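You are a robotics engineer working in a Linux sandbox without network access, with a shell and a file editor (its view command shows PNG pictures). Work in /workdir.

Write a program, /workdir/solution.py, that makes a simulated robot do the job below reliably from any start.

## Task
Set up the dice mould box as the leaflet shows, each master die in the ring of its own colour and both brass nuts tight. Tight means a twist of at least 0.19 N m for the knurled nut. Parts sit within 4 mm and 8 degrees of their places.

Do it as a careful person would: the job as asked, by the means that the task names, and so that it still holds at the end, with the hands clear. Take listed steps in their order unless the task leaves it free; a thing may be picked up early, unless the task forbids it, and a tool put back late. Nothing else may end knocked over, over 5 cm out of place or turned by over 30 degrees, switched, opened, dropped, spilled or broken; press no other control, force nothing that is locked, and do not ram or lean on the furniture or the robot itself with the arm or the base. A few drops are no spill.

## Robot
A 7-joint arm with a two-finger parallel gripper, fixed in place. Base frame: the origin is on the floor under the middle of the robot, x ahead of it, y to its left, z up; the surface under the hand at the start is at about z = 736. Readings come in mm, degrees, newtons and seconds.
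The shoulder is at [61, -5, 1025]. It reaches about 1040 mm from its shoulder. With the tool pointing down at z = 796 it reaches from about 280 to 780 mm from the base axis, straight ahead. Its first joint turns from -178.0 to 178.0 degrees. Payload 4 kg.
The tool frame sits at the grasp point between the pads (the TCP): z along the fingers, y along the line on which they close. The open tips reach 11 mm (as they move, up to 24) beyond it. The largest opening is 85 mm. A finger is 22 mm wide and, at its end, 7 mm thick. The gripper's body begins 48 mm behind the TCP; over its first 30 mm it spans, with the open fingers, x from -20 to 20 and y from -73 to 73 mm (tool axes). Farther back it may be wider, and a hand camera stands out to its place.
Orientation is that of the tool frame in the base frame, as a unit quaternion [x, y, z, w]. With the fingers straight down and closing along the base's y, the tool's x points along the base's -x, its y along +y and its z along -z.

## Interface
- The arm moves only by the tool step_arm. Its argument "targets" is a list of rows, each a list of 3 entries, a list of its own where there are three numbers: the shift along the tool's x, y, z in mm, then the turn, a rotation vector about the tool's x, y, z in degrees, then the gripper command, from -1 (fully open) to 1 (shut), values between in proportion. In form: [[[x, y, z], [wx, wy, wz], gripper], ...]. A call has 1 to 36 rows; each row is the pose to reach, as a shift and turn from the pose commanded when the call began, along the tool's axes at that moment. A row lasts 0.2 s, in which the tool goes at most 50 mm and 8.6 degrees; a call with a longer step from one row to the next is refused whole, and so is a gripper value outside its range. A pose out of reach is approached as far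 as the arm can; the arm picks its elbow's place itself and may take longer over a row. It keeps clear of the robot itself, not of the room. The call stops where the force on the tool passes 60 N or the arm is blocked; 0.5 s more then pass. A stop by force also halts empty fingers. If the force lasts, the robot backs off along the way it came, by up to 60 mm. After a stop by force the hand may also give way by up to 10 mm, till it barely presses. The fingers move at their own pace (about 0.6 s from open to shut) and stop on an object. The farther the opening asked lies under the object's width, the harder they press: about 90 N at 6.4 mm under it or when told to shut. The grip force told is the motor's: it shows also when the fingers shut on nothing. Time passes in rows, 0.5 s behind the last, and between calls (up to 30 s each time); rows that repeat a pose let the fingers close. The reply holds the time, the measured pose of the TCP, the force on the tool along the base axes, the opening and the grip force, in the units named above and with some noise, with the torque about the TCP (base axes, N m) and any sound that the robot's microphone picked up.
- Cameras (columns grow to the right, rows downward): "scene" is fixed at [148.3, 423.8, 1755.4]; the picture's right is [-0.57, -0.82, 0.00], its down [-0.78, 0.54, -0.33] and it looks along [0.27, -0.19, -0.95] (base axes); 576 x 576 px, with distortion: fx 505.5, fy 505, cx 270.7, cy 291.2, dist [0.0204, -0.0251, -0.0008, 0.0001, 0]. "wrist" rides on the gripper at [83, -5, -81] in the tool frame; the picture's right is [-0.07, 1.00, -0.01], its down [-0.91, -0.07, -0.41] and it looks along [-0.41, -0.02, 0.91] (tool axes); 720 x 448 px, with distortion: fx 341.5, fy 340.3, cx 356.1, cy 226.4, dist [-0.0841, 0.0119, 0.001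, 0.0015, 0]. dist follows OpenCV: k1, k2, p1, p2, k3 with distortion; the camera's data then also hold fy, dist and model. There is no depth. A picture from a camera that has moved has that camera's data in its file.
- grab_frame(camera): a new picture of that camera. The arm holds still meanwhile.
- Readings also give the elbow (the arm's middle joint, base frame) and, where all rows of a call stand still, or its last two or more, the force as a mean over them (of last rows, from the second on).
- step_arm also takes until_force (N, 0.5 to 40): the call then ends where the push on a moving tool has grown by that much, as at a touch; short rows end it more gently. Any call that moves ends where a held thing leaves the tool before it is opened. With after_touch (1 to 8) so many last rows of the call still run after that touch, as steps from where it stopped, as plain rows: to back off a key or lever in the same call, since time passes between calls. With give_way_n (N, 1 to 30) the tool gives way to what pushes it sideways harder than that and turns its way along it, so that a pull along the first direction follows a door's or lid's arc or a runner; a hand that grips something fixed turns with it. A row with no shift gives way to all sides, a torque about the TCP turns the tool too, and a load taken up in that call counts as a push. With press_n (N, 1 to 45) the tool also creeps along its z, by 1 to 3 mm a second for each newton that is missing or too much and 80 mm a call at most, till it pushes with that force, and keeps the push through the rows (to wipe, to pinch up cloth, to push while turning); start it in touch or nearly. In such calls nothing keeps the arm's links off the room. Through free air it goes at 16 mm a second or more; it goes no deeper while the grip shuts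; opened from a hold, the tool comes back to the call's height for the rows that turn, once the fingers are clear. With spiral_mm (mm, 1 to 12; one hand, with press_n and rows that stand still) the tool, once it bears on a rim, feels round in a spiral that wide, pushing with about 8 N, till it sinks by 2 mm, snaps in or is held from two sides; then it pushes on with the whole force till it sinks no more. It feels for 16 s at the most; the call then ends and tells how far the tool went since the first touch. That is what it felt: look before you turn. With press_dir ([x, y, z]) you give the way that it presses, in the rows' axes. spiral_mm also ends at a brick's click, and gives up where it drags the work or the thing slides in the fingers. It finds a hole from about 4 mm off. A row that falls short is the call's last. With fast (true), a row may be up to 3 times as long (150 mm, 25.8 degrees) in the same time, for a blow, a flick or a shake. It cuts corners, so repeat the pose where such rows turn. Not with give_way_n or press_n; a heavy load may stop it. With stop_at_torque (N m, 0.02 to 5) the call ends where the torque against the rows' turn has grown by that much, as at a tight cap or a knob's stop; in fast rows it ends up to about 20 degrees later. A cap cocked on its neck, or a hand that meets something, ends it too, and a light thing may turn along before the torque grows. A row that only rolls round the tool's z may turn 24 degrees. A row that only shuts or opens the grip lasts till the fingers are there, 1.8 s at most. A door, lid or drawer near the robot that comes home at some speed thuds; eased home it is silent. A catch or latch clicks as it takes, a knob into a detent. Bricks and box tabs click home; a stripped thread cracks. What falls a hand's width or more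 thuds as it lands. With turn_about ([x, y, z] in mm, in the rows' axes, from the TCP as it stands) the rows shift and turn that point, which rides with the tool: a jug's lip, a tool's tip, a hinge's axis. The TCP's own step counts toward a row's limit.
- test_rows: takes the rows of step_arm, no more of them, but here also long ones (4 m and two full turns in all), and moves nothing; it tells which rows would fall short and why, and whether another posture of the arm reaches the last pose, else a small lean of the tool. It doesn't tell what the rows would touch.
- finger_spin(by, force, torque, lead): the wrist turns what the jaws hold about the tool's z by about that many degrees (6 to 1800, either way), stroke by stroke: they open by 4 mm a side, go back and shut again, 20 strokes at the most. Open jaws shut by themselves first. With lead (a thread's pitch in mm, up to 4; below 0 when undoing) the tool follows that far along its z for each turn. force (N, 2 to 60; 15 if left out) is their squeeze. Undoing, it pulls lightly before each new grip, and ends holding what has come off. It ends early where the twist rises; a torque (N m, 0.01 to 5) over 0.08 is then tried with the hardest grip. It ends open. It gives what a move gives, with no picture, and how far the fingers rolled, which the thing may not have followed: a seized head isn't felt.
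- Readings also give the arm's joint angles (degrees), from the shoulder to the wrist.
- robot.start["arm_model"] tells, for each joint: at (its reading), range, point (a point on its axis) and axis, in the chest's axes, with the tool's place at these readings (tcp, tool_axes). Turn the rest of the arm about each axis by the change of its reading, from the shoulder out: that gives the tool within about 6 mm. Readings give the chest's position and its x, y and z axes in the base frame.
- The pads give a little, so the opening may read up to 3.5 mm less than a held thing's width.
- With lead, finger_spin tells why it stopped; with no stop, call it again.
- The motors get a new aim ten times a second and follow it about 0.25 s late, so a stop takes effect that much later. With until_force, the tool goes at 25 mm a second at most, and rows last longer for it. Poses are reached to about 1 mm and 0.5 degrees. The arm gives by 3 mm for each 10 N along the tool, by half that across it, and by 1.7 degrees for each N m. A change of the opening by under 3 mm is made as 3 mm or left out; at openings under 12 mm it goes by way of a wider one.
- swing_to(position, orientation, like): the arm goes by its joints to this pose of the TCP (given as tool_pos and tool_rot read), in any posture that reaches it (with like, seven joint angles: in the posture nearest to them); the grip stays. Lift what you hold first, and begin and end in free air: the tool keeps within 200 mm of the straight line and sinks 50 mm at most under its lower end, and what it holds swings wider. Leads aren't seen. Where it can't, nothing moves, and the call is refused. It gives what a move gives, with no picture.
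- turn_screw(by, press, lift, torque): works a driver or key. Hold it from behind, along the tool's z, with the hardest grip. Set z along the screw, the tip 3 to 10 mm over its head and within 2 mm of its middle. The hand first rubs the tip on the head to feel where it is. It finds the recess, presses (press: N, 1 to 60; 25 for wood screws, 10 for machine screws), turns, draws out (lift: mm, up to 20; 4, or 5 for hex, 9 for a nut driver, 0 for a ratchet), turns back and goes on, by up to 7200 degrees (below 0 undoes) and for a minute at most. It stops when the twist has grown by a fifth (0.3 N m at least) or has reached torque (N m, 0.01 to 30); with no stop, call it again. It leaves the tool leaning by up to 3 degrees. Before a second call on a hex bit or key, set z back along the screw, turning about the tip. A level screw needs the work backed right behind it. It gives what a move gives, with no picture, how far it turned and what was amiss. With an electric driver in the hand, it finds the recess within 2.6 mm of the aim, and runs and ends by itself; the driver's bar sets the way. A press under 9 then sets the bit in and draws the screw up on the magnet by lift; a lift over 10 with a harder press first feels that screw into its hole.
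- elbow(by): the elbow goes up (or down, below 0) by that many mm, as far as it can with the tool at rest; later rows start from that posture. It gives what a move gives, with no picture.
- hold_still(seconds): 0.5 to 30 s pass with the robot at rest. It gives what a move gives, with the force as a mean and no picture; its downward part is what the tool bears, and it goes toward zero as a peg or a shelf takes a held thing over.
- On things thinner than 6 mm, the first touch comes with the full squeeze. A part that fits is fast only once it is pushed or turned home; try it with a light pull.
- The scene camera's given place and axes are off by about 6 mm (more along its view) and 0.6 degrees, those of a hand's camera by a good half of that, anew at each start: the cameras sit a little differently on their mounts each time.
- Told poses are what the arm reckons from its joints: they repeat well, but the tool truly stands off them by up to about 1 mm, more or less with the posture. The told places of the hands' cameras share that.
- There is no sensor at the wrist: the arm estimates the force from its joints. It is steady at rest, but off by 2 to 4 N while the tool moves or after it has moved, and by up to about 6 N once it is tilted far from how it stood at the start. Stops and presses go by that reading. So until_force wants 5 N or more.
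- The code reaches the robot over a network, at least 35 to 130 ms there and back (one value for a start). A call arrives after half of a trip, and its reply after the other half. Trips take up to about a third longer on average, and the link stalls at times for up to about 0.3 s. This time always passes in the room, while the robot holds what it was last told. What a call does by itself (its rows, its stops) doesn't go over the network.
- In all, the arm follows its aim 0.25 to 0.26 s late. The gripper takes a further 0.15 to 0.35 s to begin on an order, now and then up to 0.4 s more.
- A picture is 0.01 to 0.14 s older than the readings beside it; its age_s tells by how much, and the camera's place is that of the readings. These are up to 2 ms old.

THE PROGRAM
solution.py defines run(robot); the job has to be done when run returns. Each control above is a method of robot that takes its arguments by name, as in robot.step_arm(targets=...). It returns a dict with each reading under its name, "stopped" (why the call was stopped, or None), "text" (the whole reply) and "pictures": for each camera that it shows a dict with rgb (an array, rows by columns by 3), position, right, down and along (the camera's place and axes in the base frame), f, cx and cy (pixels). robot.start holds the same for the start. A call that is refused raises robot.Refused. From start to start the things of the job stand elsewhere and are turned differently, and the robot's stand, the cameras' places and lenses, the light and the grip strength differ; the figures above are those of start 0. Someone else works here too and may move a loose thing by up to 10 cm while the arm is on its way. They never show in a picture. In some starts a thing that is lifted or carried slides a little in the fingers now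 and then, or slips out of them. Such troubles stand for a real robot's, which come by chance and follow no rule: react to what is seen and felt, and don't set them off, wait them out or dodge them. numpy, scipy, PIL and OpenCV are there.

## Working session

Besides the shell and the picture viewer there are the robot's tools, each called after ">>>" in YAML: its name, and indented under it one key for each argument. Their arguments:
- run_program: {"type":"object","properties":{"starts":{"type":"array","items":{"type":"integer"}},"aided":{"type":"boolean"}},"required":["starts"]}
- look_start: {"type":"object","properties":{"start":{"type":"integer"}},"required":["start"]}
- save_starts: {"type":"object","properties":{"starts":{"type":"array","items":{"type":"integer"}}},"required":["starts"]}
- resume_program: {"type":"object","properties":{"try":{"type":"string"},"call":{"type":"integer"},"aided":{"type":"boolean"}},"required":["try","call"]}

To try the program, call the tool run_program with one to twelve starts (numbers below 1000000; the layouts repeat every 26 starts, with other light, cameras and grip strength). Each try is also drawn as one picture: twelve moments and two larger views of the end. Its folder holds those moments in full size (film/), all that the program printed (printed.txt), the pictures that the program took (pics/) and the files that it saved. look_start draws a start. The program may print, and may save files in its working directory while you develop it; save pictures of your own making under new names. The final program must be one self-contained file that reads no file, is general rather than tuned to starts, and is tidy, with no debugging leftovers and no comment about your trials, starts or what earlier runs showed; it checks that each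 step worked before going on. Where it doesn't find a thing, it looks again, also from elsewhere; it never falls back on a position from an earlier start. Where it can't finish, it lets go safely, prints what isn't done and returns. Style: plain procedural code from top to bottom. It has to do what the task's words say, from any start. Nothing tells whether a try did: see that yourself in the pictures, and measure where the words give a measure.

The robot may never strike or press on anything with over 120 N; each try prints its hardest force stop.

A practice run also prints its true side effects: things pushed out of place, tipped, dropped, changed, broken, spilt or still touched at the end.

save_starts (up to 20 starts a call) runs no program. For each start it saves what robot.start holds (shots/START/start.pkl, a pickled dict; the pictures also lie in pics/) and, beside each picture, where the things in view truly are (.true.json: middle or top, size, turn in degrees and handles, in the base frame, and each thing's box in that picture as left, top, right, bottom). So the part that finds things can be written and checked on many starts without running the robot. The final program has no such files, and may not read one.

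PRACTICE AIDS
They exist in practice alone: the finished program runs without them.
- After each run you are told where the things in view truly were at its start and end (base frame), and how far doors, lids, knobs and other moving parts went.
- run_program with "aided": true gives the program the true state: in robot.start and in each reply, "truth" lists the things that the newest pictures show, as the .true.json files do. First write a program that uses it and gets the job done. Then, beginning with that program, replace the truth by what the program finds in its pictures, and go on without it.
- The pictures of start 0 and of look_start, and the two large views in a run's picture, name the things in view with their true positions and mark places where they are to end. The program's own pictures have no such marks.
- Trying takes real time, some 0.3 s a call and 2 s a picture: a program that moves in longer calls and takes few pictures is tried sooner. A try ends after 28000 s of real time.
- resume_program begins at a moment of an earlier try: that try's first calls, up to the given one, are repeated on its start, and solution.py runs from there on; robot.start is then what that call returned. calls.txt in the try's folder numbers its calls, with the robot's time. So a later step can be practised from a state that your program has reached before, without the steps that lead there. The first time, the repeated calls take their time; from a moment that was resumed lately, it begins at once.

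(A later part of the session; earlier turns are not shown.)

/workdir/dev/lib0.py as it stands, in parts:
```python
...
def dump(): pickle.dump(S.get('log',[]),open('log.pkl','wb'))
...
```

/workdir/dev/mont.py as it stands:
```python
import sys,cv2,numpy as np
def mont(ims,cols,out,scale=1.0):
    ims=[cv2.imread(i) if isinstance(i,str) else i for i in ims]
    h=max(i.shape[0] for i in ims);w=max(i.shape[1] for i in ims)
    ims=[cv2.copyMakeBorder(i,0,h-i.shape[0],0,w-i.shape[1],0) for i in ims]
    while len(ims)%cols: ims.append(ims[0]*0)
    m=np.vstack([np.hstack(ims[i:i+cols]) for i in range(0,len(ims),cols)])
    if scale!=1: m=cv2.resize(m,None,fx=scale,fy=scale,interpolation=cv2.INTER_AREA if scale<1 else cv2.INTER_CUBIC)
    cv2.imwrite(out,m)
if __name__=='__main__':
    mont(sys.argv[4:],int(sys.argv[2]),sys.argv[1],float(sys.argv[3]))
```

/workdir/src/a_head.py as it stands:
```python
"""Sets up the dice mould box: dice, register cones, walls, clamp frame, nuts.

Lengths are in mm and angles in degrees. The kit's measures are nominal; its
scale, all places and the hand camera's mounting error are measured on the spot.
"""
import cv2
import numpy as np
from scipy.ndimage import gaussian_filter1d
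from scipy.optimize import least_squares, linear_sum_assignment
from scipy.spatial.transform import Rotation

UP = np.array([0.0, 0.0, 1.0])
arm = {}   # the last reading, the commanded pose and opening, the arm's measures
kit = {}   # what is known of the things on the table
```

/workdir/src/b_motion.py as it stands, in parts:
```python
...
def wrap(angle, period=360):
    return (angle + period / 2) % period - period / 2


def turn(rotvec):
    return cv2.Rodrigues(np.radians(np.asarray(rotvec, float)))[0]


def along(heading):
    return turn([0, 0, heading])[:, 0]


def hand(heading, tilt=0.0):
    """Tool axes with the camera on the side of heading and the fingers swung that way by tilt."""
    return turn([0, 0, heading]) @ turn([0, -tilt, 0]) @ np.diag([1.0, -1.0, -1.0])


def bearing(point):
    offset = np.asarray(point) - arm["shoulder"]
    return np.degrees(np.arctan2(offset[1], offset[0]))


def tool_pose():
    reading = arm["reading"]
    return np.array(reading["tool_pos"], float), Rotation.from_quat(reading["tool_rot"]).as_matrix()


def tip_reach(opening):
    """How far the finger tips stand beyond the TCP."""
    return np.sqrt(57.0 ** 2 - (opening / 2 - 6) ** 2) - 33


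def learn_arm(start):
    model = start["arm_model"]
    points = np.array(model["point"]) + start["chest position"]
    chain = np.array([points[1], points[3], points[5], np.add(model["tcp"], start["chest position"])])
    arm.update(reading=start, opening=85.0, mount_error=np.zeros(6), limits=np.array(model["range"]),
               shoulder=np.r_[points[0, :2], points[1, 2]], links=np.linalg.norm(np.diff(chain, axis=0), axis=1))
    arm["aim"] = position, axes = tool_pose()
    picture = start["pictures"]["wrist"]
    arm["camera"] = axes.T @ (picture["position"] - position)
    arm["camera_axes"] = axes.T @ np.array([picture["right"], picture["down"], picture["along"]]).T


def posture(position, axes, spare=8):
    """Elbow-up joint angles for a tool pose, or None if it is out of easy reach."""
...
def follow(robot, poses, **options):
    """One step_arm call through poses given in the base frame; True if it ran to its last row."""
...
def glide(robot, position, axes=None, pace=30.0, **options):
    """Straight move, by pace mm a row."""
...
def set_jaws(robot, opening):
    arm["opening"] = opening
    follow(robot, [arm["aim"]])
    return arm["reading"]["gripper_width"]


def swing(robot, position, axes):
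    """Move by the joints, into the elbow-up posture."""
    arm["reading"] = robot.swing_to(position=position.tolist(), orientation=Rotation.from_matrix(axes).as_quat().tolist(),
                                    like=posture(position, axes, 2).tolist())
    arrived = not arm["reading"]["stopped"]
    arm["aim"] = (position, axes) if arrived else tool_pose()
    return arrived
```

```bash
cd /workdir; cat > src/c_camera.py <<'EOF'


# ---------------------------------------------------------------- the hand camera

def snapshot(robot):
    picture = robot.grab_frame(camera="wrist")["pictures"]["wrist"]
    view = dict(picture, rgb=(picture["rgb"] * arm["balance"]).astype(np.float32))
    hidden = np.zeros(view["rgb"].shape[:2], np.uint8)
    position, axes = tool_pose()
    for low, high in hand_boxes(arm["reading"]["gripper_width"])[:6]:
        corners = box_corners(low - arm["mount_doubt"], high + arm["mount_doubt"]) @ axes.T + position
        cv2.fillConvexPoly(hidden, cv2.convexHull(project(view, corners).round().astype(np.int32)), 1)
    view["open"] = 1 - hidden.astype(np.float32)
    return view


def camera_pose(view):
    axes = np.array([view["right"], view["down"], view["along"]]).T
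    return view["position"] + axes @ arm["mount_error"][:3], axes @ turn(arm["mount_error"][3:])


def project(view, points):
    origin, axes = camera_pose(view)
    local = (points - origin) @ axes
    x, y = (np.clip(local[..., i] / np.maximum(local[..., 2], 1), -2, 2) for i in (0, 1))
    k1, k2, p1, p2, k3 = view["dist"]
    r2 = np.minimum(x * x + y * y, 2.5)
    gain = 1 + r2 * (k1 + r2 * (k2 + r2 * k3))
    return np.stack([view["f"] * (x * gain + 2 * p1 * x * y + p2 * (r2 + 2 * x * x)) + view["cx"],
                     view["fy"] * (y * gain + p1 * (r2 + 2 * y * y) + 2 * p2 * x * y) + view["cy"]], -1)


def unproject(view, pixels, height):
    """The points at this height that the pixels show."""
    lens = np.array([[view["f"], 0, view["cx"]], [0, view["fy"], view["cy"]], [0, 0, 1]])
    flat = cv2.undistortPoints(np.array(pixels, float).reshape(-1, 1, 2), lens, np.array(view["dist"], float))[:, 0]
    origin, axes = camera_pose(view)
    rays = np.c_[flat, np.ones(len(flat))] @ axes.T
    return origin + rays * (height - origin[2]) / np.minimum(rays[:, 2:], -0.05)


def sample(image, pixels):
    pixels = pixels.astype(np.float32)
    return cv2.remap(image, pixels[..., 0], pixels[..., 1], cv2.INTER_LINEAR)


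def viewpoint(target, distance, heading, pitch):
    """The tool pose from which the camera looks at target, pitch degrees off the vertical."""
    sight = arm["camera_axes"][:, 2]
    axes = hand(heading, pitch + np.degrees(np.arctan2(-sight[0], sight[2])))
    return target - axes @ (arm["camera"] + sight * distance), axes


def box_corners(low, high):
    return np.array([[x, y, z] for x in (low[0], high[0]) for y in (low[1], high[1]) for z in (low[2], high[2])], float)


def hand_boxes(opening):
    """Boxes round the fingers (the first six), the gripper's body and the camera, in tool axes."""
    tip, half = tip_reach(opening), opening / 2
    boxes = []
    for width, inner, outer, front, back in ((11, 0, 7.5, 0, 38), (8, 0, 14, 13, 40), (20, -8, 31, 38, 75)):
        boxes.append(([-width, half + inner, tip - back], [width, half + outer, tip - front]))
        boxes.append(([-width, -half - outer, tip - back], [width, -half - inner, tip - front]))
    boxes += [([-20, -73, -78], [20, 73, -48]), ([-48, -65, -260], [48, 65, -70]), ([40, -35, -150], [112, 35, -65])]
    return np.array(boxes, float)


# ---------------------------------------------------------------- colours

def ramp(value, low, high):
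    return np.clip((value - low) / (high - low), 0, 1).astype(np.float32)


def hsv(view):
    if "hsv" not in view:
        view["hsv"] = cv2.split(cv2.cvtColor(cv2.GaussianBlur(view["rgb"], (0, 0), 0.8), cv2.COLOR_RGB2HSV))
    return view["hsv"]


def hue_within(view, low, high, blur=3):
    return ramp(-abs(wrap(hsv(view)[0] - (low + high) / 2)), (low - high) / 2 - blur, (low - high) / 2 + blur)


def greyness(view):
    return view["rgb"].min(axis=2)


def warmth(view):
    return view["rgb"][..., 0] - view["rgb"][..., 1:].mean(axis=2)


def plate_colour(view):
    _, saturation, value = hsv(view)
    return ramp(-saturation, -0.16, -0.08) * ramp(value / kit["mat_value"], 0.8, 1.1)


def ring_colour(view):
    return ramp(hsv(view)[1], 0.12, 0.4)


def frame_colour(view):
    return hue_within(view, 8, 40) * ramp(hsv(view)[1], 0.55, 0.68)


def rack_colour(view):
    _, saturation, value = hsv(view)
    return hue_within(view, 5, 65) * ramp(saturation, 0.1, 0.18) * ramp(-saturation, -0.68, -0.58) * \
        ramp(value / kit["mat_value"], 0.9, 1.2)


# ---------------------------------------------------------------- fitting shapes to pictures
# A pose is [x, y, z, roll, pitch, yaw, scale].

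def axes_of(pose):
    return turn([0, 0, pose[5]]) @ turn([pose[3], pose[4], 0])


def placed(pose, points):
    return np.asarray(points, float) * pose[6] @ axes_of(pose).T + pose[:3]


def top_view(views, colour, centre, half, cell):
    """How much of a colour lies round centre, seen from above: 1 for all, -1 for none, 0 where unseen."""
    steps = np.arange(-half, half + cell / 2, cell)
    grid = np.stack([*np.meshgrid(steps, steps), np.zeros((len(steps), len(steps)))], -1) + centre
    total, seen = 0, 0
    for view in views:
        pixels = project(view, grid)
        total = total + sample((2 * colour(view) - 1) * view["open"], pixels)
        seen = seen + sample(view["open"], pixels)
    return grid, total / np.maximum(seen, 1)


def search(views, colour, pattern, size, centre, radius, cell, yaws, scales):
    """The pose within radius of centre at which a flat pattern agrees best, and that agreement."""
    rim = int(size / cell)
    grid, picture = top_view(views, colour, centre, radius + rim * cell, cell)
    x, y = np.meshgrid(np.arange(-rim, rim + 1) * cell, np.arange(-rim, rim + 1) * cell)
    best = (None, -1.0)
    for yaw in yaws:
        cos, sin, _ = along(yaw)
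        for scale in scales:
            template = pattern((x * cos + y * sin) / scale, (y * cos - x * sin) / scale).astype(np.float32)
            _, score, _, (column, row) = cv2.minMaxLoc(cv2.matchTemplate(picture, template / abs(template).sum(), cv2.TM_CCORR))
            if score > best[1]:
                best = np.r_[grid[row + rim, column + rim], 0, 0, yaw, scale], score
    return best


def within(x, y, half):
    return 1.0 * ((abs(x) < half[0]) & (abs(y) < half[1]))


def plate_pattern(x, y):
    groove = within(x, y, GROOVE + 3) - within(x, y, GROOVE - 3)
    return 2 * within(x, y, PLATE) - within(x, y, PLATE + 14) - 2 * groove - within(x, y, (70, 35))


def ring_pattern(x, y):
    off = abs(np.min([np.hypot(x - a, y - b) for a, b in SOCKETS], axis=0) - 13.4)
    return 1.0 * (off < 1.6) - 1.0 * ((off > 2.2) & (off < 3.8))


def frame_pattern(x, y):
    return 2 * (within(x, y, FRAME) - within(x, y, WINDOW)) - within(x, y, FRAME + 12) + within(x, y, WINDOW - 12)


def rack_pattern(x, y):
    return 2 * within(x, y, RACK) - within(x, y, RACK + 16) - 0.7 * within(x, y, RACK - 16)


def rectangle_edges(half, step=4.0):
    """Points along a rectangle and its outward normals, as rows of six."""
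    rows = []
    for sign in (1, -1):
        rows += [[sign * half[0], y, 0, sign, 0, 0] for y in np.linspace(3 - half[1], half[1] - 3, int(2 * half[1] / step))]
        rows += [[x, sign * half[1], 0, 0, sign, 0] for x in np.linspace(3 - half[0], half[0] - 3, int(2 * half[0] / step))]
    return np.array(rows, float)


def circle_edges(centre, radius, height=0.0, count=24):
    angles = np.arange(count) * 2 * np.pi / count
    normals = np.c_[np.cos(angles), np.sin(angles), np.zeros(count)]
    return np.c_[normals * radius + [centre[0], centre[1], height], normals]


def hollow(edges):
    return edges * [1, 1, 1, -1, -1, -1]


def slab_outline(view, pose, edges, thickness):
    """A slab's outline runs along its underside wherever the camera sees its side."""
    eye = (camera_pose(view)[0] - pose[:3]) @ axes_of(pose) / pose[6]
    facing = ((eye - edges[:, :3]) * edges[:, 3:]).sum(axis=1) > 0
    return edges - np.outer(facing, [0, 0, thickness, 0, 0, 0])


def plate_edges(view, pose):
    return np.vstack([rectangle_edges(PLATE), hollow(rectangle_edges(GROOVE + 2.75)), rectangle_edges(GROOVE - 2.75)] +
                     [hollow(circle_edges(socket, 14.9)) for socket in SOCKETS])


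def frame_edges(view, pose):
    edges = np.vstack([rectangle_edges(FRAME, 3), hollow(rectangle_edges(WINDOW, 3))] +
                      [hollow(circle_edges(stud, 3.6, count=12)) for stud in STUDS])
    return slab_outline(view, pose, edges[abs(edges[:, 0]) > 38], FRAME_THICKNESS)


def rack_edges(view, pose):
    return slab_outline(view, pose, rectangle_edges(RACK), RACK_THICKNESS)


def find_edges(view, image, pose, edges, reach):
    """Where the image falls most steeply within reach pixels of each edge point."""
    tangents = np.cross(edges[:, 3:], UP) if edges.shape[1] == 6 else edges[:, 6:]
    pixels = project(view, placed(pose, edges[:, :3]))
    normals = (project(view, placed(pose, edges[:, :3] + 0.1 * tangents)) - pixels)[:, ::-1] * [1, -1]
    outward = project(view, placed(pose, edges[:, :3] + 0.1 * edges[:, 3:6])) - pixels
    normals *= (np.sign((normals * outward).sum(axis=1)) / (np.linalg.norm(normals, axis=1) + 1e-9))[:, None]
    steps = np.arange(-reach - 2, reach + 2.01, 0.25)
    probes = pixels[:, None] + normals[:, None] * steps[:, None]
    aside = normals[:, None, ::-1] * [1, -1]
    profile = sum(sample(image, probes + aside * shift) for shift in (-1, 0, 1)) / 3
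    fall = -4 * gaussian_filter1d(profile, 3, axis=1, order=1)
    index = np.arange(len(edges))
    peak = 8 + fall[:, 8:-8].argmax(axis=1)
    before, top, after = (fall[index, peak + shift] for shift in (-1, 0, 1))
    good = (top > before) & (top >= after) & (top > 2.0) & (sample(view["open"], probes)[index, peak] > 0.99)
    good &= ((probes[:, [0, -1]] > 1) & (probes[:, [0, -1]] < np.array(image.shape[::-1]) - 2)).all(axis=(1, 2))
    offset = steps[peak] + 0.125 * (after - before) / np.maximum(2 * top - before - after, 1e-6)
    visible = sample(view["open"], pixels[None])[0] > 0.99
    return edges[good, :3], (pixels + normals * offset[:, None])[good], normals[good], visible.sum()


def fit(views, shade, edges_of, guess, spread, reaches=(5, 3, 2), calibrate=False):
    """Refine a pose (and, to calibrate, the camera's mount) on the edges of shade(view).

    spread tells how far each value of the guess may be off; 0 fixes it.
    Returns the pose and the share of the visible outline that was found.
    """
    images = [shade(view) for view in views]
    start = np.r_[guess, arm["mount_error"]]
    spread = np.r_[spread, np.array([5, 5, 5, 0.6, 0.6, 0.6]) * calibrate]
    free = np.eye(len(start))[spread > 0] * spread
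    change = np.zeros(len(free))
    for reach in reaches:
        pose = (start + change @ free)[:7]
        found = [find_edges(view, image, pose, edges_of(view, pose), reach) for view, image in zip(views, images)]

        def misses(trial):
            values = start + trial @ free
            arm["mount_error"] = values[7:]
            return np.concatenate([((project(view, placed(values, points)) - pixels) * normals).sum(axis=1)
                                   for view, (points, pixels, normals, _) in zip(views, found)])

        for _ in range(6):
            miss = misses(change)
            slopes = np.array([misses(change + 0.01 * step) - miss for step in np.eye(len(free))]) / 0.01
            weighted = slopes / (1 + (miss / (0.25 * reach)) ** 2)
            change = change - np.linalg.solve(weighted @ slopes.T + np.eye(len(free)), weighted @ miss + change)
        share = (abs(misses(change)) < 1).sum() / max(sum(item[3] for item in found), 12)
    return (start + change @ free)[:7], share
EOF
cat >> src/a_head.py <<'EOF'

# Half lengths and half widths, and places on the plate.
PLATE = np.array([128.0, 68.0])
GROOVE = np.array([90.35, 52.4])
FRAME = np.array([126.0, 61.0])
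WINDOW = np.array([84.0, 46.0])
RACK = np.array([102.3, 85.0])
SOCKETS = np.array([[36, 19], [0, 19], [-36, 19], [54, -20], [18, -20], [-18, -20], [-54, -20]], float)
CONE_HOLES = np.array([[77, 39], [-77, 39], [77, -39], [-77, -39]], float)
STUDS = np.array([[114, 0], [-114, 0]], float)
PLATE_THICKNESS, RACK_THICKNESS, FRAME_THICKNESS = 18.0, 16.0, 8.0
STUD_HEIGHT, WALL_HEIGHT, LUG_HEIGHT, LUG_OFFSET = 66.0, 56.0, 12.0, 54.0
EOF
sed -i 's/arm.update(reading=start, opening=85.0, mount_error=np.zeros(6), limits=np.array(model\["range"\]),/arm.update(reading=start, opening=85.0, mount_error=np.zeros(6), mount_doubt=6.0, balance=np.ones(3),\n               limits=np.array(model["range"]),/' src/b_motion.py
cat > dev/off.py <<'EOF'
# offline helpers: loads the sources, replays logged pictures
import glob,pickle,sys,json,time
sys.path.insert(0,'/workdir/dev')
from mont import mont
for f in sorted(glob.glob('/workdir/src/[a-y]_*.py')): exec(compile(open(f).read(),f,'exec'))
np.set_printoptions(precision=2,suppress=True,linewidth=170)
class Fake:
    def __init__(s,r): s.r=r
    def grab_frame(s,camera): return s.r
def load(run): return pickle.load(open(f'/workdir/runs/{run}/log.pkl','rb'))
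def mk(entry):
    arm['reading']=entry[2];return snapshot(Fake(entry[1]))
def begin(n): kit.clear();learn_arm(pickle.load(open(f'/workdir/shots/{n}/start.pkl','rb')))
def truth(n): return json.load(open(f'/workdir/shots/{n}/pics/000_scene.true.json'))['things']
def bgr(v): return np.clip(v['rgb'][...,::-1],0,255).astype(np.uint8).copy()
def grey(a): return cv2.cvtColor(np.clip(a*255,0,255).astype(np.uint8),cv2.COLOR_GRAY2BGR)
def dots(im,uv,c=(0,255,255),r=0):
    for p in np.reshape(uv,(-1,2)): cv2.circle(im,tuple(np.round(p).astype(int).tolist()),r,c,-1)
    return im
def crop(v,P,pad=14,size=300,img=None):
    uv=project(v,P);a=np.clip(uv.min(0)-pad,0,[700,430]).astype(int);b=np.clip(uv.max(0)+pad,a+10,[720,448]).astype(int)
    z=size/max(b-a)
    im=cv2.resize((bgr(v) if img is None else img)[a[1]:b[1],a[0]:b[0]],None,fx=z,fy=z,interpolation=cv2.INTER_CUBIC)
    return dots(im,(uv-a+.5)*z-.5,(255,255,255),1 if z>2 else 0)
EOF
cat > dev/t1.py <<'EOF'
from off import *
ims=[]
for n,run in [(0,'005_start0'),(1,'007_start1'),(2,'007_start2')]:
    begin(n);L=load(run)
    V=[mk(e) for e in L if e[0]=='sweep']
    px=np.concatenate([v['rgb'][::3,::3].reshape(-1,3) for v in V]);m=px.min(1);w=np.median(px[m>=np.quantile(m,.98)],0)
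    arm['balance']=w.mean()/w
    V=[mk(e) for e in L if e[0]=='sweep']
    mat=np.concatenate([np.stack(hsv(v),-1)[(hue_within(v,100,200)>.5)&(hsv(v)[1]>.12)] for v in V])
    kit['mat_value']=np.median(mat[:,2]);print(n,w,np.quantile(mat,[.02,.5,.98],axis=0).T.ravel())
    c=pickle.load(open(f'/workdir/shots/{n}/start.pkl','rb'))['pictures']['scene'];a=c['position']+c['along']*(752-c['position'][2])/c['along'][2]
    for col,pat in [(plate_colour,plate_pattern),(frame_colour,frame_pattern),(rack_colour,rack_pattern)]:
        t=time.time();print(search(V,col,pat,170,a,550,3,range(0,180,4),[.95,1.0]),time.time()-t)
        ims.append(grey(top_view(V,col,a,600,3)[1]/2+.5))
    print(truth(n)[0])
mont(ims,5,'m1.png',.7)
begin(0);arm['mount_error']=np.array([-4.32,-0.2,-5.69,-0.12,0.18,0.12]);arm['mount_doubt']=0
ims=[]
for i in (7,2,4):
    v=mk([e for e in load('005_start0') if e[0]=='grip'][i]);im=bgr(v)
    cv2.drawContours(im,cv2.findContours((v['open']<.5).astype(np.uint8),cv2.RETR_LIST,1)[0],-1,(0,255,255),1);ims.append(im[250:])
mont(ims,2,'m2.png')
mont(['m1.png','m2.png'],1,'m1.png')
EOF
python3 dev/t1.py
```

```text
0 [208. 191. 183.] [153.58 171.32 179.29   0.14   0.23   0.29  64.79 102.38 147.79]
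(array([488.67, 132.05, 752.  ,   0.  ,   0.  ,   8.  ,   0.95]), 0.747799813747406) 0.20438623428344727
(array([686.67, 234.05, 752.  ,   0.  ,   0.  ,  88.  ,   0.95]), 0.5455754995346069) 0.20342516899108887
(array([596.67, -71.95, 752.  ,   0.  ,   0.  ,  96.  ,   0.95]), 0.5185067653656006) 0.20267820358276367
{'name': 'mould plate', 'centre': [489.0, 135.0, 776.0], 'size': [240.0, 128.0, 79.0], 'yaw': 8.0, 'tilt': 0, 'foot_top_z': [736.0, 815.0], 'box': [233, 193, 352, 306]}
1 [215. 221. 206.] [123.64 137.24 143.97   0.15   0.25   0.31  76.98 145.93 201.72]
(array([496.21, -44.81, 752.  ,   0.  ,   0.  ,  24.  ,   0.95]), 0.7073449492454529) 0.16802239418029785
(array([763.21,  -8.81, 752.  ,   0.  ,   0.  ,  96.  ,   0.95]), 0.5594114065170288) 0.17046380043029785
(array([ 601.21, -248.81,  752.  ,    0.  ,    0.  ,   96.  ,    0.95]), 0.45966798067092896) 0.16770601272583008
{'name': 'mould plate', 'centre': [498.0, -50.0, 771.0], 'size': [245.0, 130.0, 80.0], 'yaw': -156.0, 'tilt': 0, 'foot_top_z': [731.0, 811.0], 'box': [203, 265, 325, 406]}
2 [171. 178. 172.] [120.66 146.63 151.02   0.14   0.3    0.39  36.19 112.64 159.03]
(array([ 304.6 , -520.11,  752.  ,    0.  ,    0.  ,   44.  ,    0.95]), 0.7584851384162903) 0.15537810325622559
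(array([ 448.6 , -643.11,  752.  ,    0.  ,    0.  ,   44.  ,    0.95]), 0.48123085498809814) 0.1659235954284668
(array([ 103.6 , -685.11,  752.  ,    0.  ,    0.  ,   40.  ,    0.95]), 0.49152880907058716) 0.16290807723999023
{'name': 'mould plate', 'centre': [299.0, -521.0, 771.0], 'size': [241.0, 128.0, 79.0], 'yaw': -137.0, 'tilt': 0, 'foot_top_z': [732.0, 811.0], 'box': [212, 259, 297, 357]}
```

View /workdir/m1.png

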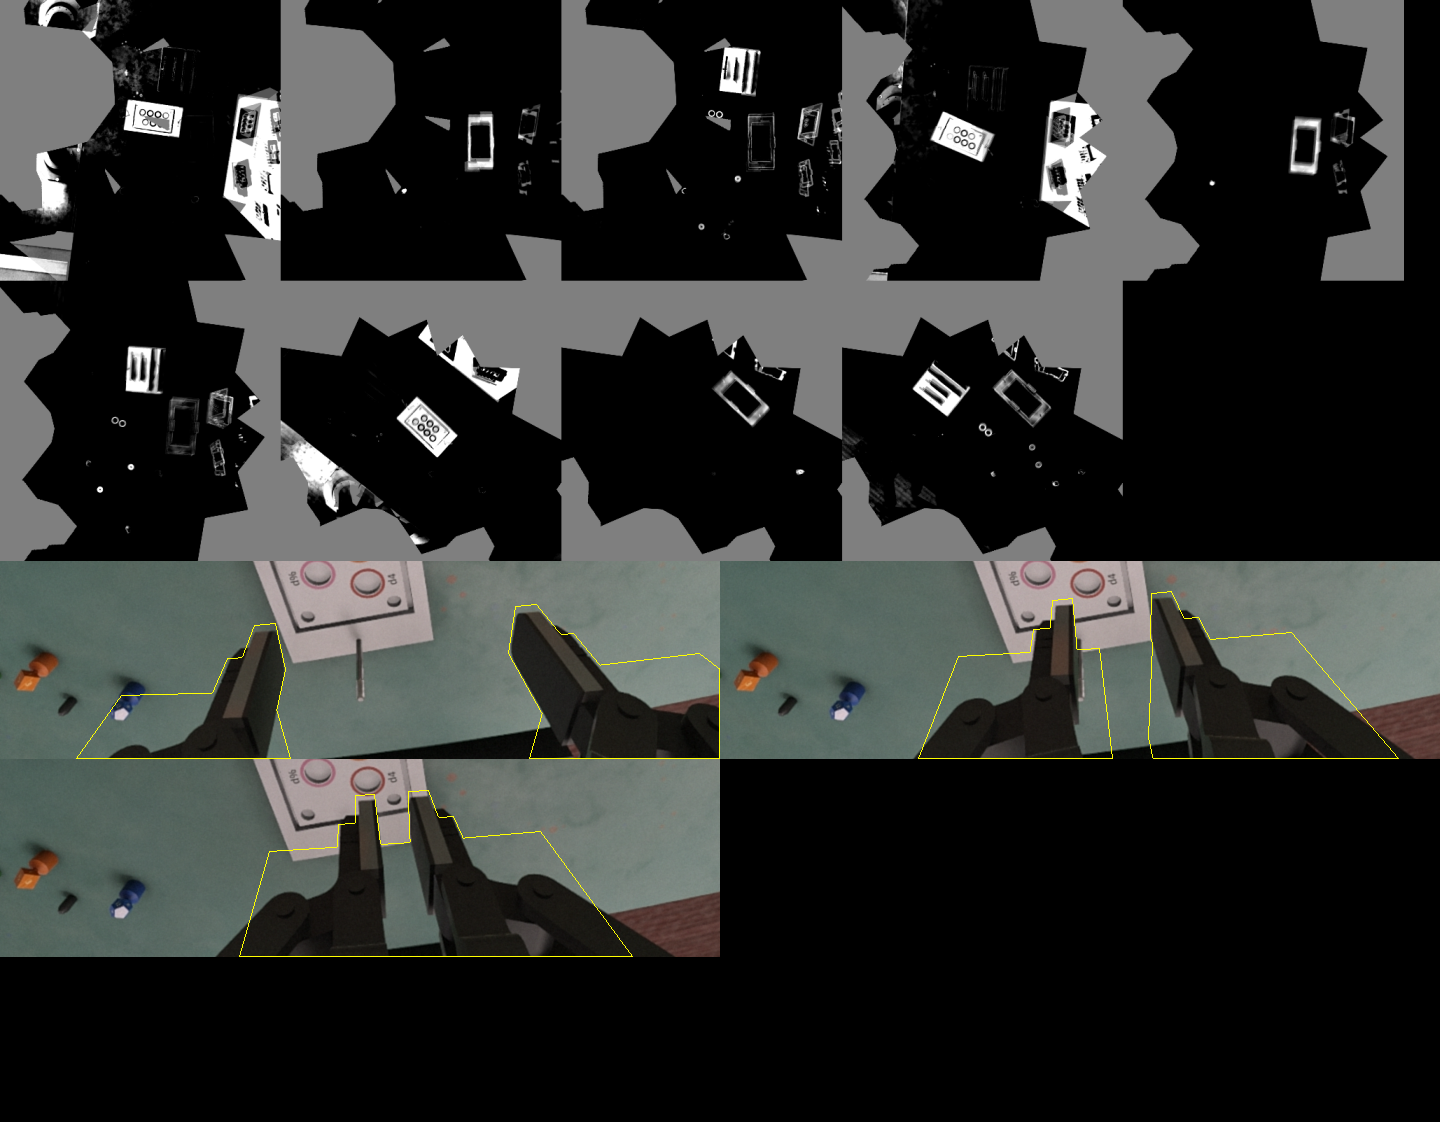

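```bash
cd /workdir; sed -i 's/((11, 0, 7.5, 0, 38), (8, 0, 14, 13, 40), (20, -8, 31, 38, 75))/((11, 0, 7.5, 0, 38), (8, 0, 14, 9, 46), (20, -4, 33, 46, 75))/' src/c_camera.py
cat > dev/t2.py <<'EOF'
from off import *
ims=[]
def finger_edges(w,tip,th=7.,hw=11.):
    rows=[]
    for s in (1,-1):
        y=s*w/2
        rows+=[[-hw,y,z,-1,0,0,0,0,1] for z in np.linspace(tip-28,tip-3,14)]
        rows+=[[x,y,tip,0,0,1,1,0,0] for x in np.linspace(-8,8,10)]
        rows+=[[hw,y+s*d,tip,0,0,1,0,1,0] for d in np.linspace(1.5,5.5,6)]
        rows+=[[hw,y+s*th,z,0,s,0,0,0,1] for z in np.linspace(tip-8,tip-2,6)]
    return np.array(rows,float)
for n,run in [(0,'005_start0'),(1,'007_start1'),(2,'007_start2')]:
    begin(n);L=load(run)
    V=[mk(e) for e in L if e[0]=='sweep']
    px=np.concatenate([v['rgb'][::3,::3].reshape(-1,3) for v in V]);m=px.min(1);w=np.median(px[m>=np.quantile(m,.98)],0)
    arm['balance']=w.mean()/w
    V=[mk(e) for e in L if e[0]=='sweep']
    mat=np.concatenate([np.stack(hsv(v),-1)[(hue_within(v,100,200)>.5)&(hsv(v)[1]>.12)] for v in V])
    kit['mat_value']=np.median(mat[:,2])
    c=pickle.load(open(f'/workdir/shots/{n}/start.pkl','rb'))['pictures']['scene'];a=c['position']+c['along']*(757-c['position'][2])/c['along'][2]
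    pose,sc=search(V,plate_colour,plate_pattern,170,a,550,3,range(0,180,4),[.95,1.0])
    E=[e for e in L if e[0]=='plate'];V=[mk(e) for e in E]
    t=time.time()
    pose,sc=search(V[:1],ring_colour,ring_pattern,85,pose[:3],40,1,pose[5]+np.r_[-6:7:2,174:187:2],np.arange(.84,1.14,.03));print(pose,sc)
    obs=[];mark=np.c_[SOCKETS,np.zeros(7)]
    for v in V:
        p,sc=search([v],ring_colour,ring_pattern,85,pose[:3],25,1,pose[5]+np.r_[-2:3],pose[6]+np.arange(-.045,.05,.015));obs.append(project(v,placed(p,mark)));print(round(sc,2),end=' ')
    def miss(x):
        arm['mount_error']=np.r_[x[5:],0,0,0]
        return np.concatenate([(project(v,placed(np.r_[x[:3],0,0,x[3:5]],mark))-o).ravel() for v,o in zip(V,obs)]+[x[5:]/3])
    o=least_squares(miss,np.r_[pose[[0,1,2,5,6]],0,0,0],loss='soft_l1');print(o.x,abs(o.fun).max(),time.time()-t)
    pose=np.r_[o.x[:3],0,0,o.x[3:5]]
    pose,share=fit(V,greyness,plate_edges,pose,[5,5,5,.2,.2,2,.03],(4,2.5,2),True);print(pose,pose[6]*256,share,arm['mount_error'],time.time()-t)
    print(truth(n)[0])
    for v in V: 
        p,sh=fit([v],greyness,plate_edges,pose,[3,3,3,0,0,1,0],(2.5,2));print('   ',(p-pose)[[0,1,2,5]],round(sh,2))
    ims.append(dots(bgr(V[1]),project(V[1],placed(pose,plate_edges(0,0)[:,:3]))))
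    for e,v in list(zip(E,V))[:3]:
        v=dict(v,open=v['open']*0+1,position=arm['camera'],right=arm['camera_axes'][:,0],down=arm['camera_axes'][:,1],along=arm['camera_axes'][:,2])
        fe=finger_edges(85.1,11)
        p,sh=fit([v],lambda v:-v['rgb'][...,1],lambda v,p:fe,np.r_[0,0,0,0,0,0,1.],[3,3,3,0,0,0,0],(6,3,2));print('  finger',p[:3],sh)
    ims+=[np.vstack([cv2.resize(crop(v,placed(p,fe[:36,:3])),(220,224)),cv2.resize(crop(v,placed(p,fe[36:,:3])),(220,224))])]
cv2.imwrite('m1.png',np.hstack([ims[1],ims[2],ims[3],ims[5]]))
EOF
python3 dev/t2.py
```

```text
[488.25 131.04 757.     0.     0.     8.     0.9 ] 0.6506582498550415
0.65 0.63 0.66 0.46 0.65 0.69 0.74 0.69 0.38 [487.91 134.56 753.32   8.     0.93  -3.56   0.33  -4.36] 1.4534750892337618 1.7474086284637451
[488.14 134.52 753.52  -0.01   0.08   8.78   0.94] 240.86189152570026 0.9835443037974684 [-4.74 -0.14 -5.74 -0.11  0.3  -0.57] 2.1908011436462402
{'name': 'mould plate', 'centre': [489.0, 135.0, 776.0], 'size': [240.0, 128.0, 79.0], 'yaw': 8.0, 'tilt': 0, 'foot_top_z': [736.0, 815.0], 'box': [233, 193, 352, 306]}
    [-0.13 -0.03 -0.1   0.  ] 0.98
    [-0.16  0.06 -0.18  0.03] 0.99
    [ 0.24  0.03 -0.19 -0.03] 0.99
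    [ 0.12 -0.03 -0.06  0.02] 0.99
    [ 0.17  0.3   0.31 -0.01] 1.0
    [0.03 0.04 0.02 0.01] 0.99
    [-0.03 -0.2   0.   -0.04] 1.0
    [-0.16 -0.01  0.22  0.03] 1.0
    [-0.11 -0.33 -0.29 -0.06] 0.97
  finger [ 0.65  0.86 -0.74] 0.5277777777777778
  finger [ 0.75  0.82 -0.62] 0.5833333333333334
  finger [ 0.67  0.8  -0.76] 0.5694444444444444
[498.62 -47.64 757.     0.     0.   204.     0.93] 0.39943718910217285
0.4 0.71 0.62 0.65 0.65 [497.46 -49.78 749.28 203.18   0.95   2.3   -2.38  -0.7 ] 1.4906562878024943 1.171247959136963
[497.36 -49.87 748.31  -0.15  -0.06 204.16   0.96] 245.5162352314793 0.9624911535739561 [ 0.98 -3.96  0.27 -0.33  0.29 -0.84] 1.4111659526824951
{'name': 'mould plate', 'centre': [498.0, -50.0, 771.0], 'size': [245.0, 130.0, 80.0], 'yaw': -156.0, 'tilt': 0, 'foot_top_z': [731.0, 811.0], 'box': [203, 265, 325, 406]}
    [ 0.11 -0.02 -0.15 -0.  ] 0.93
    [ 0.04 -0.03  0.15 -0.01] 0.95
    [-0.06 -0.15  0.28  0.04] 0.95
    [-0.12 -0.01 -0.12  0.01] 0.99
    [ 0.11 -0.02 -0.18  0.  ] 1.0
  finger [ 0.17  0.29 -0.8 ] 0.6666666666666666
  finger [ 0.15  0.3  -0.77] 0.6666666666666666
  finger [ 0.1   0.32 -0.84] 0.7361111111111112
[ 306.45 -523.14  757.      0.      0.    224.      0.93] 0.46472862362861633
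0.48 0.76 0.71 0.7 0.74 [ 299.62 -520.71  748.46  223.09    0.95    4.63    1.36    1.01] 2.1879292499842222 1.1775546073913574
[ 299.48 -520.8   748.35    0.05   -0.05  223.18    0.95] 242.38703536718847 0.9853372434017595 [3.92 1.35 3.59 0.02 0.17 0.1 ] 1.4186196327209473
{'name': 'mould plate', 'centre': [299.0, -521.0, 771.0], 'size': [241.0, 128.0, 79.0], 'yaw': -137.0, 'tilt': 0, 'foot_top_z': [732.0, 811.0], 'box': [212, 259, 297, 357]}
    [0.27 0.04 0.06 0.  ] 0.99
    [ 0.05  0.22  0.07 -0.02] 0.99
    [ 0.09 -0.06 -0.04  0.  ] 0.99
    [-0.08 -0.21  0.23 -0.04] 0.99
    [-0.19  0.04  0.21  0.01] 0.99
  finger [ 0.91 -0.49 -1.32] 0.6388888888888888
  finger [ 0.93 -0.49 -1.2 ] 0.625
  finger [ 0.87 -0.52 -1.43] 0.5833333333333334
```

View /workdir/m1.png

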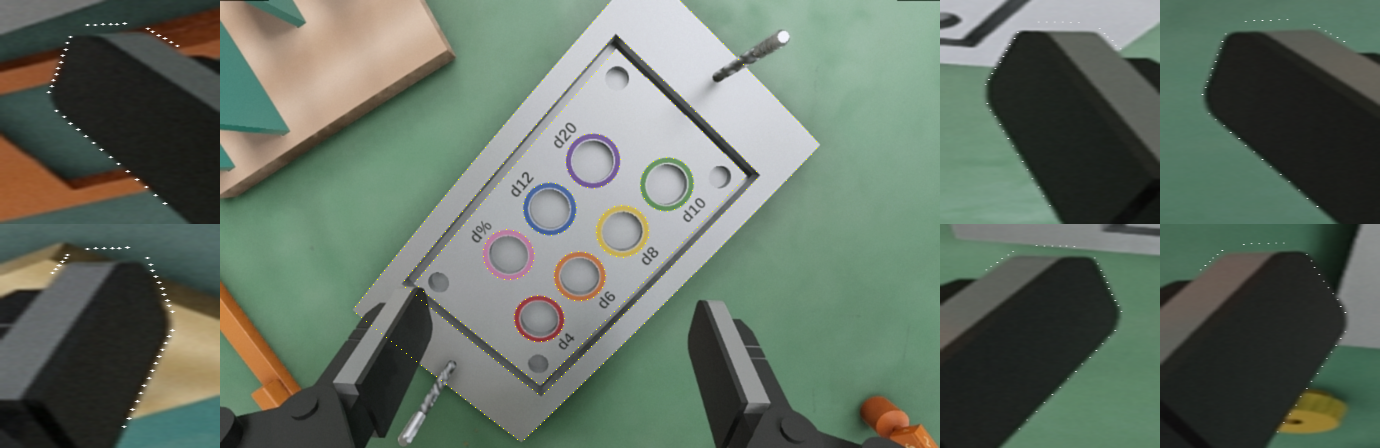

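```bash
cd /workdir; python3 - <<'EOF'
s=open('src/c_camera.py').read()
s=s.replace('''def find_edges(view, image, pose, edges, reach):
    """Where the image falls most steeply within reach pixels of each edge point."""
''','''def pad_edges():
    """The outline of the wide open pads in tool axes, as rows of point, normal and tangent."""
    return np.array([[-11, y, z, -1, 0, 0, 0, 0, 1] for y in (-42.9, 42.9) for z in np.linspace(-17, 7, 20)] +
                    [[x, y, 10.7, 0, 0, 1, 1, 0, 0] for y in (-42.9, 42.9) for x in np.linspace(-7, 7, 20)])


def hull_edges(view, pose, cloud, count=60):
    """The outline of a convex body, as rows of point, normal and tangent."""
    pixels = project(view, placed(pose, cloud)).astype(np.float32)
    ring = cv2.convexHull(pixels, returnPoints=False)[:, 0]
    ring = np.r_[ring, ring[0]]
    way = np.r_[0, np.cumsum(np.linalg.norm(np.diff(pixels[ring], axis=0), axis=1) + 1e-6)]
    stops = np.interp((np.arange(count) + 0.5) / count * way[-1], way, np.arange(len(ring)))
    sides = np.diff(cloud[ring], axis=0)[stops.astype(int)]
    points = cloud[ring][stops.astype(int)] + sides * (stops % 1)[:, None]
    return np.c_[points, points - cloud.mean(axis=0), sides]


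def turned_body(profile):
    return np.vstack([circle_edges((0, 0), radius, height, 48)[:, :3] for radius, height in profile])


def round_edges(view, pose, kind):
    """The outline of a cone, a nut's head or what a die leaves in view of its foot."""
    edges = hull_edges(view, pose, turned_body(PROFILES[shape_of(kind)]))
    if kind not in DICE:
        return edges
    sights = edges[:, :3] - (camera_pose(view)[0] - pose[:3]) @ axes_of(pose) / pose[6]
    off_head = np.linalg.norm(np.cross(sights, edges[:, :3] - [0, 0, 30]), axis=1) / np.linalg.norm(sights, axis=1)
    return edges[off_head >= min(12.5, np.quantile(off_head, 0.7))]


def find_edges(view, image, pose, edges, reach):
    """Where the image falls most steeply within reach pixels of each edge point."""
    pose = view.get("anchor", pose)
''')
s=s.replace("((project(view, placed(values, points)) - pixels) * normals).sum(axis=1)\n","((project(view, placed(view.get(\"anchor\", values), points)) - pixels) * normals).sum(axis=1)\n")
s=s.replace('''def ring_colour(view):''','''def mat_colour(view):
    _, saturation, value = hsv(view)
    return hue_within(view, kit["mat_hue"] - 40, kit["mat_hue"] + 30) * ramp(saturation, 0.04, 0.08) * \\
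        ramp(value / kit["mat_value"], 0.15, 0.25)


def part_colour(view, kind):
    _, saturation, value = hsv(view)
    if kind == "cone":
        around = cv2.medianBlur(np.clip(value, 0, 255).astype(np.uint8), 61) + 1.0
        return ramp(-value / around, -0.7, -0.5) * ramp(-saturation * value / around, -0.17, -0.1)
    if kind == "green":
        _, green, blue = cv2.split(cv2.GaussianBlur(view["rgb"], (0, 0), 0.8))
        return hue_within(view, 72, 150) * ramp((green - blue) / (green + 5) - kit["mat_tint"], 0.12, 0.26)
    low, high, pale = HUES[kind]
    return hue_within(view, low, high) * ramp(saturation, pale - 0.08, pale + 0.08)


def ring_colour(view):''')
s=s.replace('''def axes_of(pose):''','''def shape_of(kind):
    return "die" if kind in DICE else kind


def axes_of(pose):''')
open('src/c_camera.py','w').write(s)
EOF
cat >> src/a_head.py <<'EOF'

# The round parts: hue range and least saturation; radius and height along the body that is gripped; whole height.
DICE = ("purple", "blue", "pink", "green", "yellow", "orange", "red")
HUES = {"purple": (248, 298, 0.3), "blue": (205, 246, 0.42), "pink": (300, 345, 0.22), "green": (72, 150, 0.3),
        "yellow": (36, 66, 0.45), "orange": (12, 35, 0.45), "red": (346, 371, 0.4), "nut": (34, 70, 0.4)}
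PROFILES = {"die": ((11, 0), (11, 14)), "cone": ((6, 0), (6, 16), (3, 22)), "nut": ((14, 8), (14, 19))}
HEIGHTS = {"die": 42.0, "cone": 22.0, "nut": 19.0}
EOF
cat > src/d_find.py <<'EOF'


# ---------------------------------------------------------------- finding things

def look_round(robot, shift=0.0):
    """Pictures of the whole work area from high up."""
    views = []
    for side in (-39, -13, 13, 39):
        heading = bearing(kit["middle"]) + side + shift
        target = np.r_[(arm["shoulder"] + along(heading) * (560 + 3 * shift))[:2], kit["table"]]
        travel(robot, *viewpoint(target, 1.7 * arm["focal"], heading, 9))
        views.append(snapshot(robot))
    return views


def learn_light(views):
    """Balance the colours on the whitest things in view and note the mat's colour."""
    colours = np.concatenate([view["rgb"][::3, ::3].reshape(-1, 3) for view in views])
    white = np.median(colours[colours.min(axis=1) >= np.quantile(colours.min(axis=1), 0.98)], axis=0)
    arm["balance"] = white.mean() / white
    for view in views:
        view["rgb"] *= arm["balance"]
    colours *= arm["balance"]
    hue, saturation, value = cv2.cvtColor(colours[None], cv2.COLOR_RGB2HSV)[0].T
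    mat = (hue > 95) & (hue < 205) & (saturation > 0.12)
    kit.update(mat_hue=np.median(hue[mat]), mat_value=np.median(value[mat]), mat_rgb=np.median(colours[mat], axis=0),
               mat_tint=max(np.median(1 - colours[mat, 2] / colours[mat, 1]), 0.1))


def spot_parts(view):
    """The dice, cones and nuts that stand out from the mat in a picture, as (kind, foot point, fitness)."""
    mat, eye, scale = mat_colour(view), camera_pose(view)[0], kit["scale"]
    clear = cv2.erode(view["open"], np.ones((5, 5), np.uint8), borderValue=0)
    parts = []
    for colour in DICE + ("cone",):
        mask = (part_colour(view, "nut" if colour == "yellow" else colour) * view["open"] > 0.5).astype(np.uint8)
        mask = cv2.morphologyEx(mask, cv2.MORPH_OPEN, np.ones((3, 3), np.uint8))
        mask = cv2.morphologyEx(mask, cv2.MORPH_CLOSE, np.ones((5, 5), np.uint8))
        for contour in cv2.findContours(mask, cv2.RETR_EXTERNAL, cv2.CHAIN_APPROX_NONE)[0]:
            if len(contour) < 10 or not clear[contour[:, 0, 1], contour[:, 0, 0]].all():
                continue
            blob = cv2.fillConvexPoly(np.zeros_like(mask), cv2.convexHull(contour), 1)
            points = unproject(view, np.argwhere(blob)[:, ::-1], kit["table"] + HEIGHTS[shape_of(colour)] * scale * 0.45)
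            middle = points.mean(axis=0)
            sight = (middle - eye) / np.linalg.norm(middle - eye)
            _, width, length = 4 * np.sqrt(abs(np.linalg.eigvalsh(np.cov(np.cross(points, sight).T)))) / scale
            kind = "nut" if colour == "yellow" and width > 24.5 else colour
            usual = 2 * PROFILES[shape_of(kind)][0][0]
            border = cv2.dilate(blob, np.ones((13, 13), np.uint8)) > cv2.dilate(blob, np.ones((5, 5), np.uint8))
            on_mat = mat[border].mean()
            if 0.65 * usual < width < 1.35 * usual and length < usual + HEIGHTS[shape_of(kind)] and on_mat > 0.55:
                parts.append((kind, np.r_[middle[:2], kit["table"]], on_mat - abs(width / usual - 1) - sight[2]))
    return parts


def note_parts(views):
    """Bring the list of loose parts up to date with these pictures."""
    seen = sorted((part for view in views for part in spot_parts(view)), key=lambda part: -part[2])
    parts = []
    for kind, point, fitness in seen + kit["loose"]:
        if 200 < np.linalg.norm((point - arm["shoulder"])[:2]) < 1000 and \
                all(np.linalg.norm(point - other) > 18 for _, other, _ in parts):
            parts.append((kind, point, fitness))
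    kit["loose"] = parts


def calibrate(views, rough):
    """Fit the plate and the camera's mount to pictures from several sides; None if they disagree."""
    marks = np.c_[SOCKETS, np.zeros(len(SOCKETS))]
    seen = [project(view, placed(search([view], ring_colour, ring_pattern, 85, rough[:3], 25, 1, rough[5] + np.arange(-2, 3),
                                        rough[6] + np.arange(-0.06, 0.07, 0.015))[0], marks)) for view in views]

    def misses(values):
        arm["mount_error"] = np.r_[values[5:], 0, 0, 0]
        points = placed(np.r_[values[:3], 0, 0, values[3:5]], marks)
        return np.concatenate([(project(view, points) - pixels).ravel() for view, pixels in zip(views, seen)] + [values[5:] / 3])

    values = least_squares(misses, np.r_[rough[[0, 1, 2, 5, 6]], 0, 0, 0], loss="soft_l1").x
    right, down, sight = arm["camera_axes"].T
    pads = [dict(view, position=arm["camera"], right=right, down=down, along=sight, open=np.ones_like(view["open"]),
                 anchor=np.r_[np.zeros(6), 1]) for view in views]
    pose, share = fit(views + pads, lambda view: -view["rgb"][..., 1] if "anchor" in view else greyness(view),
                      lambda view, pose: pad_edges() if "anchor" in view else plate_edges(view, pose),
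                      np.r_[values[:3], 0, 0, values[3:5]], [5, 5, 5, 0.1, 0.1, 2, 0.03], (6, 4, 2.5, 2), True)
    return pose if share > 0.7 else None


def find_plate(robot, views):
    """Locate the plate, and on it the camera's mount, the kit's scale and the table's height."""
    rough, _ = search(views, plate_colour, plate_pattern, 170, kit["middle"] + UP * PLATE_THICKNESS, 550, 3,
                      range(0, 180, 4), (0.94, 1.0))
    close = []
    for side, pitch, distance in ((0, -12, 290), (-110, -4, 210), (-50, -28, 230), (60, 6, 230), (130, -24, 210)):
        pose = viewpoint(rough[:3], distance * arm["focal"] / 350, bearing(rough[:3]) + side, pitch)
        if posture(*pose) is None:
            continue
        travel(robot, *pose)
        close.append(snapshot(robot))
        if len(close) == 1:
            rough, _ = search(close, ring_colour, ring_pattern, 85, rough[:3], 120, 1.2,
                              rough[5] + np.r_[-6:7:2, 174:187:2], np.arange(0.85, 1.12, 0.03))
    pose = calibrate(close, rough) if len(close) > 2 else None
    if pose is None:
        return False
    kit.update(plate=pose, scale=pose[6], table=pose[2] - PLATE_THICKNESS * pose[6], rings=ring_colours(close, pose))
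    arm["mount_doubt"] = 1.0
    return True


def ring_colours(views, pose):
    """The colour of the ring round each socket."""
    rings = np.array([placed(pose, circle_edges(socket, 13.4)[:, :3]) for socket in SOCKETS])
    colours = np.median(np.hstack([sample(view["rgb"], project(view, rings)) for view in views]), axis=1)
    hues = cv2.cvtColor(colours[None], cv2.COLOR_RGB2HSV)[0, :, :1]
    _, order = linear_sum_assignment(wrap(hues - [np.mean(HUES[colour][:2]) for colour in DICE]) ** 2)
    return [DICE[index] for index in order]


def contrast(view, kind, pose, backdrop):
    """A picture in which this part is light and the backdrop, lit or shaded, is dark."""
    if kind == "cone":
        return -view["rgb"][..., 1]
    inner = turned_body([(0.6 * radius, height) for radius, height in PROFILES[shape_of(kind)]])
    colour = np.median(sample(view["rgb"], project(view, placed(pose, inner))[None])[0], axis=0)
    weights = colour - backdrop * (colour @ backdrop) / (backdrop @ backdrop)
    return view["rgb"] @ (1.5 * weights / (np.linalg.norm(weights) + 1e-6)).astype(np.float32)


def fit_standing(views, kind, point):
    guess = np.r_[point, 0, 0, 0, kit["scale"]]
    return fit(views, lambda view: contrast(view, kind, guess, kit["mat_rgb"]),
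               lambda view, pose: round_edges(view, pose, kind), guess, [3, 3, 0.3, 0, 0, 0, 0], (7, 4, 2))
EOF
cat >> src/b_motion.py <<'EOF'


def travel(robot, position, axes):
    """Go up clear of everything on the table, across, and down to the pose."""
    level = kit["table"] + CLEAR_HEIGHT + arm["hanging"]
    start, old_axes = arm["aim"]
    if start[2] < level - 5:
        glide(robot, raised(start, old_axes, level))
    swing(robot, raised(position, axes, level), axes)
    if position[2] < level:
        glide(robot, position, axes)


def raised(position, axes, level):
    """The place above position at that level, drawn in as far as the reach demands."""
    above = np.r_[position[:2], max(position[2], level)]
    inward = -along(bearing(position))
    return next((above + inward * shift for shift in range(0, 200, 5) if posture(above + inward * shift, axes) is not None), above)
EOF
sed -i 's/mount_doubt=6.0, balance=np.ones(3),/mount_doubt=6.0, balance=np.ones(3), hanging=0.0,/; s/^    arm\["camera"\] = axes.T/    arm["focal"] = picture["f"]\n&/' src/b_motion.py
echo 'CLEAR_HEIGHT = 150.0' >> src/a_head.py
cat > dev/dbg.py <<'EOF'


# ---- development wrapper: logs calls and pictures
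import pickle,time,traceback
np.set_printoptions(precision=2,suppress=True,linewidth=170)
LOG=[];OUT=[]
def say(*a): OUT.append(' '.join(str(x) for x in a))
def ht(R): return np.degrees([np.arctan2(R[0,1],-R[1,1]),np.arctan2(R[2,0],-R[2,2]),R[2,1]])
class Spy:
    def __init__(s,r): s.r=r;s.start=r.start;s.Refused=r.Refused;s.n=0
    def __getattr__(s,name):
        def call(**k):
            r=getattr(s.r,name)(**k);s.n+=1
            st='/'.join(f.name for f in traceback.extract_stack()[:-1] if f.name in globals() and f.name not in('run','main','follow','swing','snapshot','job'))
            if name=='grab_frame':
                import copy
                LOG.append((st,r,arm['reading'],copy.deepcopy({a:b for a,b in arm.items() if a!='reading'}),copy.deepcopy(kit),s.n));say(s.n,'PIC',len(LOG)-1,st)
            elif 'tool_pos' in r:
                R=Rotation.from_quat(r['tool_rot']).as_matrix()
                extra=[l for l in r['text'].split('\n') if l.split(':')[0] not in ('clock','tool_pos','tool_rot','force','torque','gripper_width','grip_force','joint angles','elbow','chest position','chest axes','truth') and not l.startswith('joints allow')]
                say(s.n,name[:5],st,{a:b for a,b in k.items() if a not in('targets','position','orientation','like')} or '','t',r['clock'],'p',*r['tool_pos'],'h',*ht(R).round(1),'F',*r['force'],'T',*r['torque'],'w',r['gripper_width'],r['grip_force'],*extra)
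            return r
        return call
job=run
def run(robot):
    t=time.time()
    try: job(Spy(robot))
    finally:
        pickle.dump(LOG,open('log.pkl','wb'));open('trace.txt','w').write('\n'.join(OUT)+'\n');print('real',round(time.time()-t))
EOF
cat > dev/x1.py <<'EOF'
def run(robot):
    learn_arm(robot.start)
    c=robot.start['pictures']['scene']
    kit.update(table=740.,scale=.97,loose=[],middle=c['position']+c['along']*(740-c['position'][2])/c['along'][2])
    V=look_round(robot);learn_light(V)
    find_plate(robot,V);note_parts(V)
    say(kit['plate'],arm['mount_error'],kit['rings'])
    for p in kit['loose']: say(*p)
    s=kit['scale']
    def near(kind): return min((p for p in kit['loose'] if p[0]==kind),key=lambda p:np.linalg.norm(p[1][:2]))
    for kind,spot,mode in [('blue',SOCKETS[1],'force'),('green',SOCKETS[3],'spiral'),('orange',SOCKETS[5],'off'),('cone',CONE_HOLES[0],'spiral'),('cone',CONE_HOLES[1],'off')]:
        P=near(kind)[1];R=hand(bearing(P));w=2*PROFILES[shape_of(kind)][0][0]*s
        set_jaws(robot,w+14)
        travel(robot,P+UP*130+R@[-70,60,0],R);a=snapshot(robot)
        glide(robot,P+UP*80);b=snapshot(robot)
        pose,share=fit_standing([a,b],kind,P);say(kind,P,pose,share,fit_standing([a],kind,P),fit_standing([b],kind,P))
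        kit['loose']=[p for p in kit['loose'] if p[1] is not P]
        h=8+23
        glide(robot,pose[:3]+UP*h,pace=15);snapshot(robot);say('off',R.T@(pose[:3]-tool_pose()[0]))
        held=R.T@(pose[:3]-tool_pose()[0]);held[1]=0
        set_jaws(robot,w-3);snapshot(robot)
        T=placed(kit['plate'],np.r_[spot,0]);R=hand(kit['plate'][5])
        travel(robot,T+UP*15-R@held,R);v=snapshot(robot)
        pl,share=fit([v],greyness,plate_edges,kit['plate'],[3,3,1,0,0,1,0],(6,3,2));say(pl-kit['plate'],share)
        T=placed(pl,np.r_[spot,0])+(np.array([1.,1,0]) if mode=='off' else 0);say('target',T-R@held)
        glide(robot,T+UP*2-R@held,pace=8)
        if mode=='force':
            glide(robot,T-UP*8-R@held,pace=1,until_force=6);snapshot(robot)
            follow(robot,[arm['aim']]*5,press_n=10)
        else:
            follow(robot,[arm['aim']]*5,press_n=10,spiral_mm=3)
        snapshot(robot)
        set_jaws(robot,w+6);glide(robot,arm['aim'][0]+UP*60);v=snapshot(robot)
        pl,share=fit([v],greyness,plate_edges,kit['plate'],[3,3,1,0,0,1,0],(6,3,2));say(pl-kit['plate'],share)
EOF
cat > dev/mk.sh <<'EOF'
cd /workdir; cat src/[a-y]_*.py $1 dev/dbg.py > solution.py; python3 -m py_compile solution.py
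EOF
sh dev/mk.sh dev/x1.py
```

```text
(no output)
```

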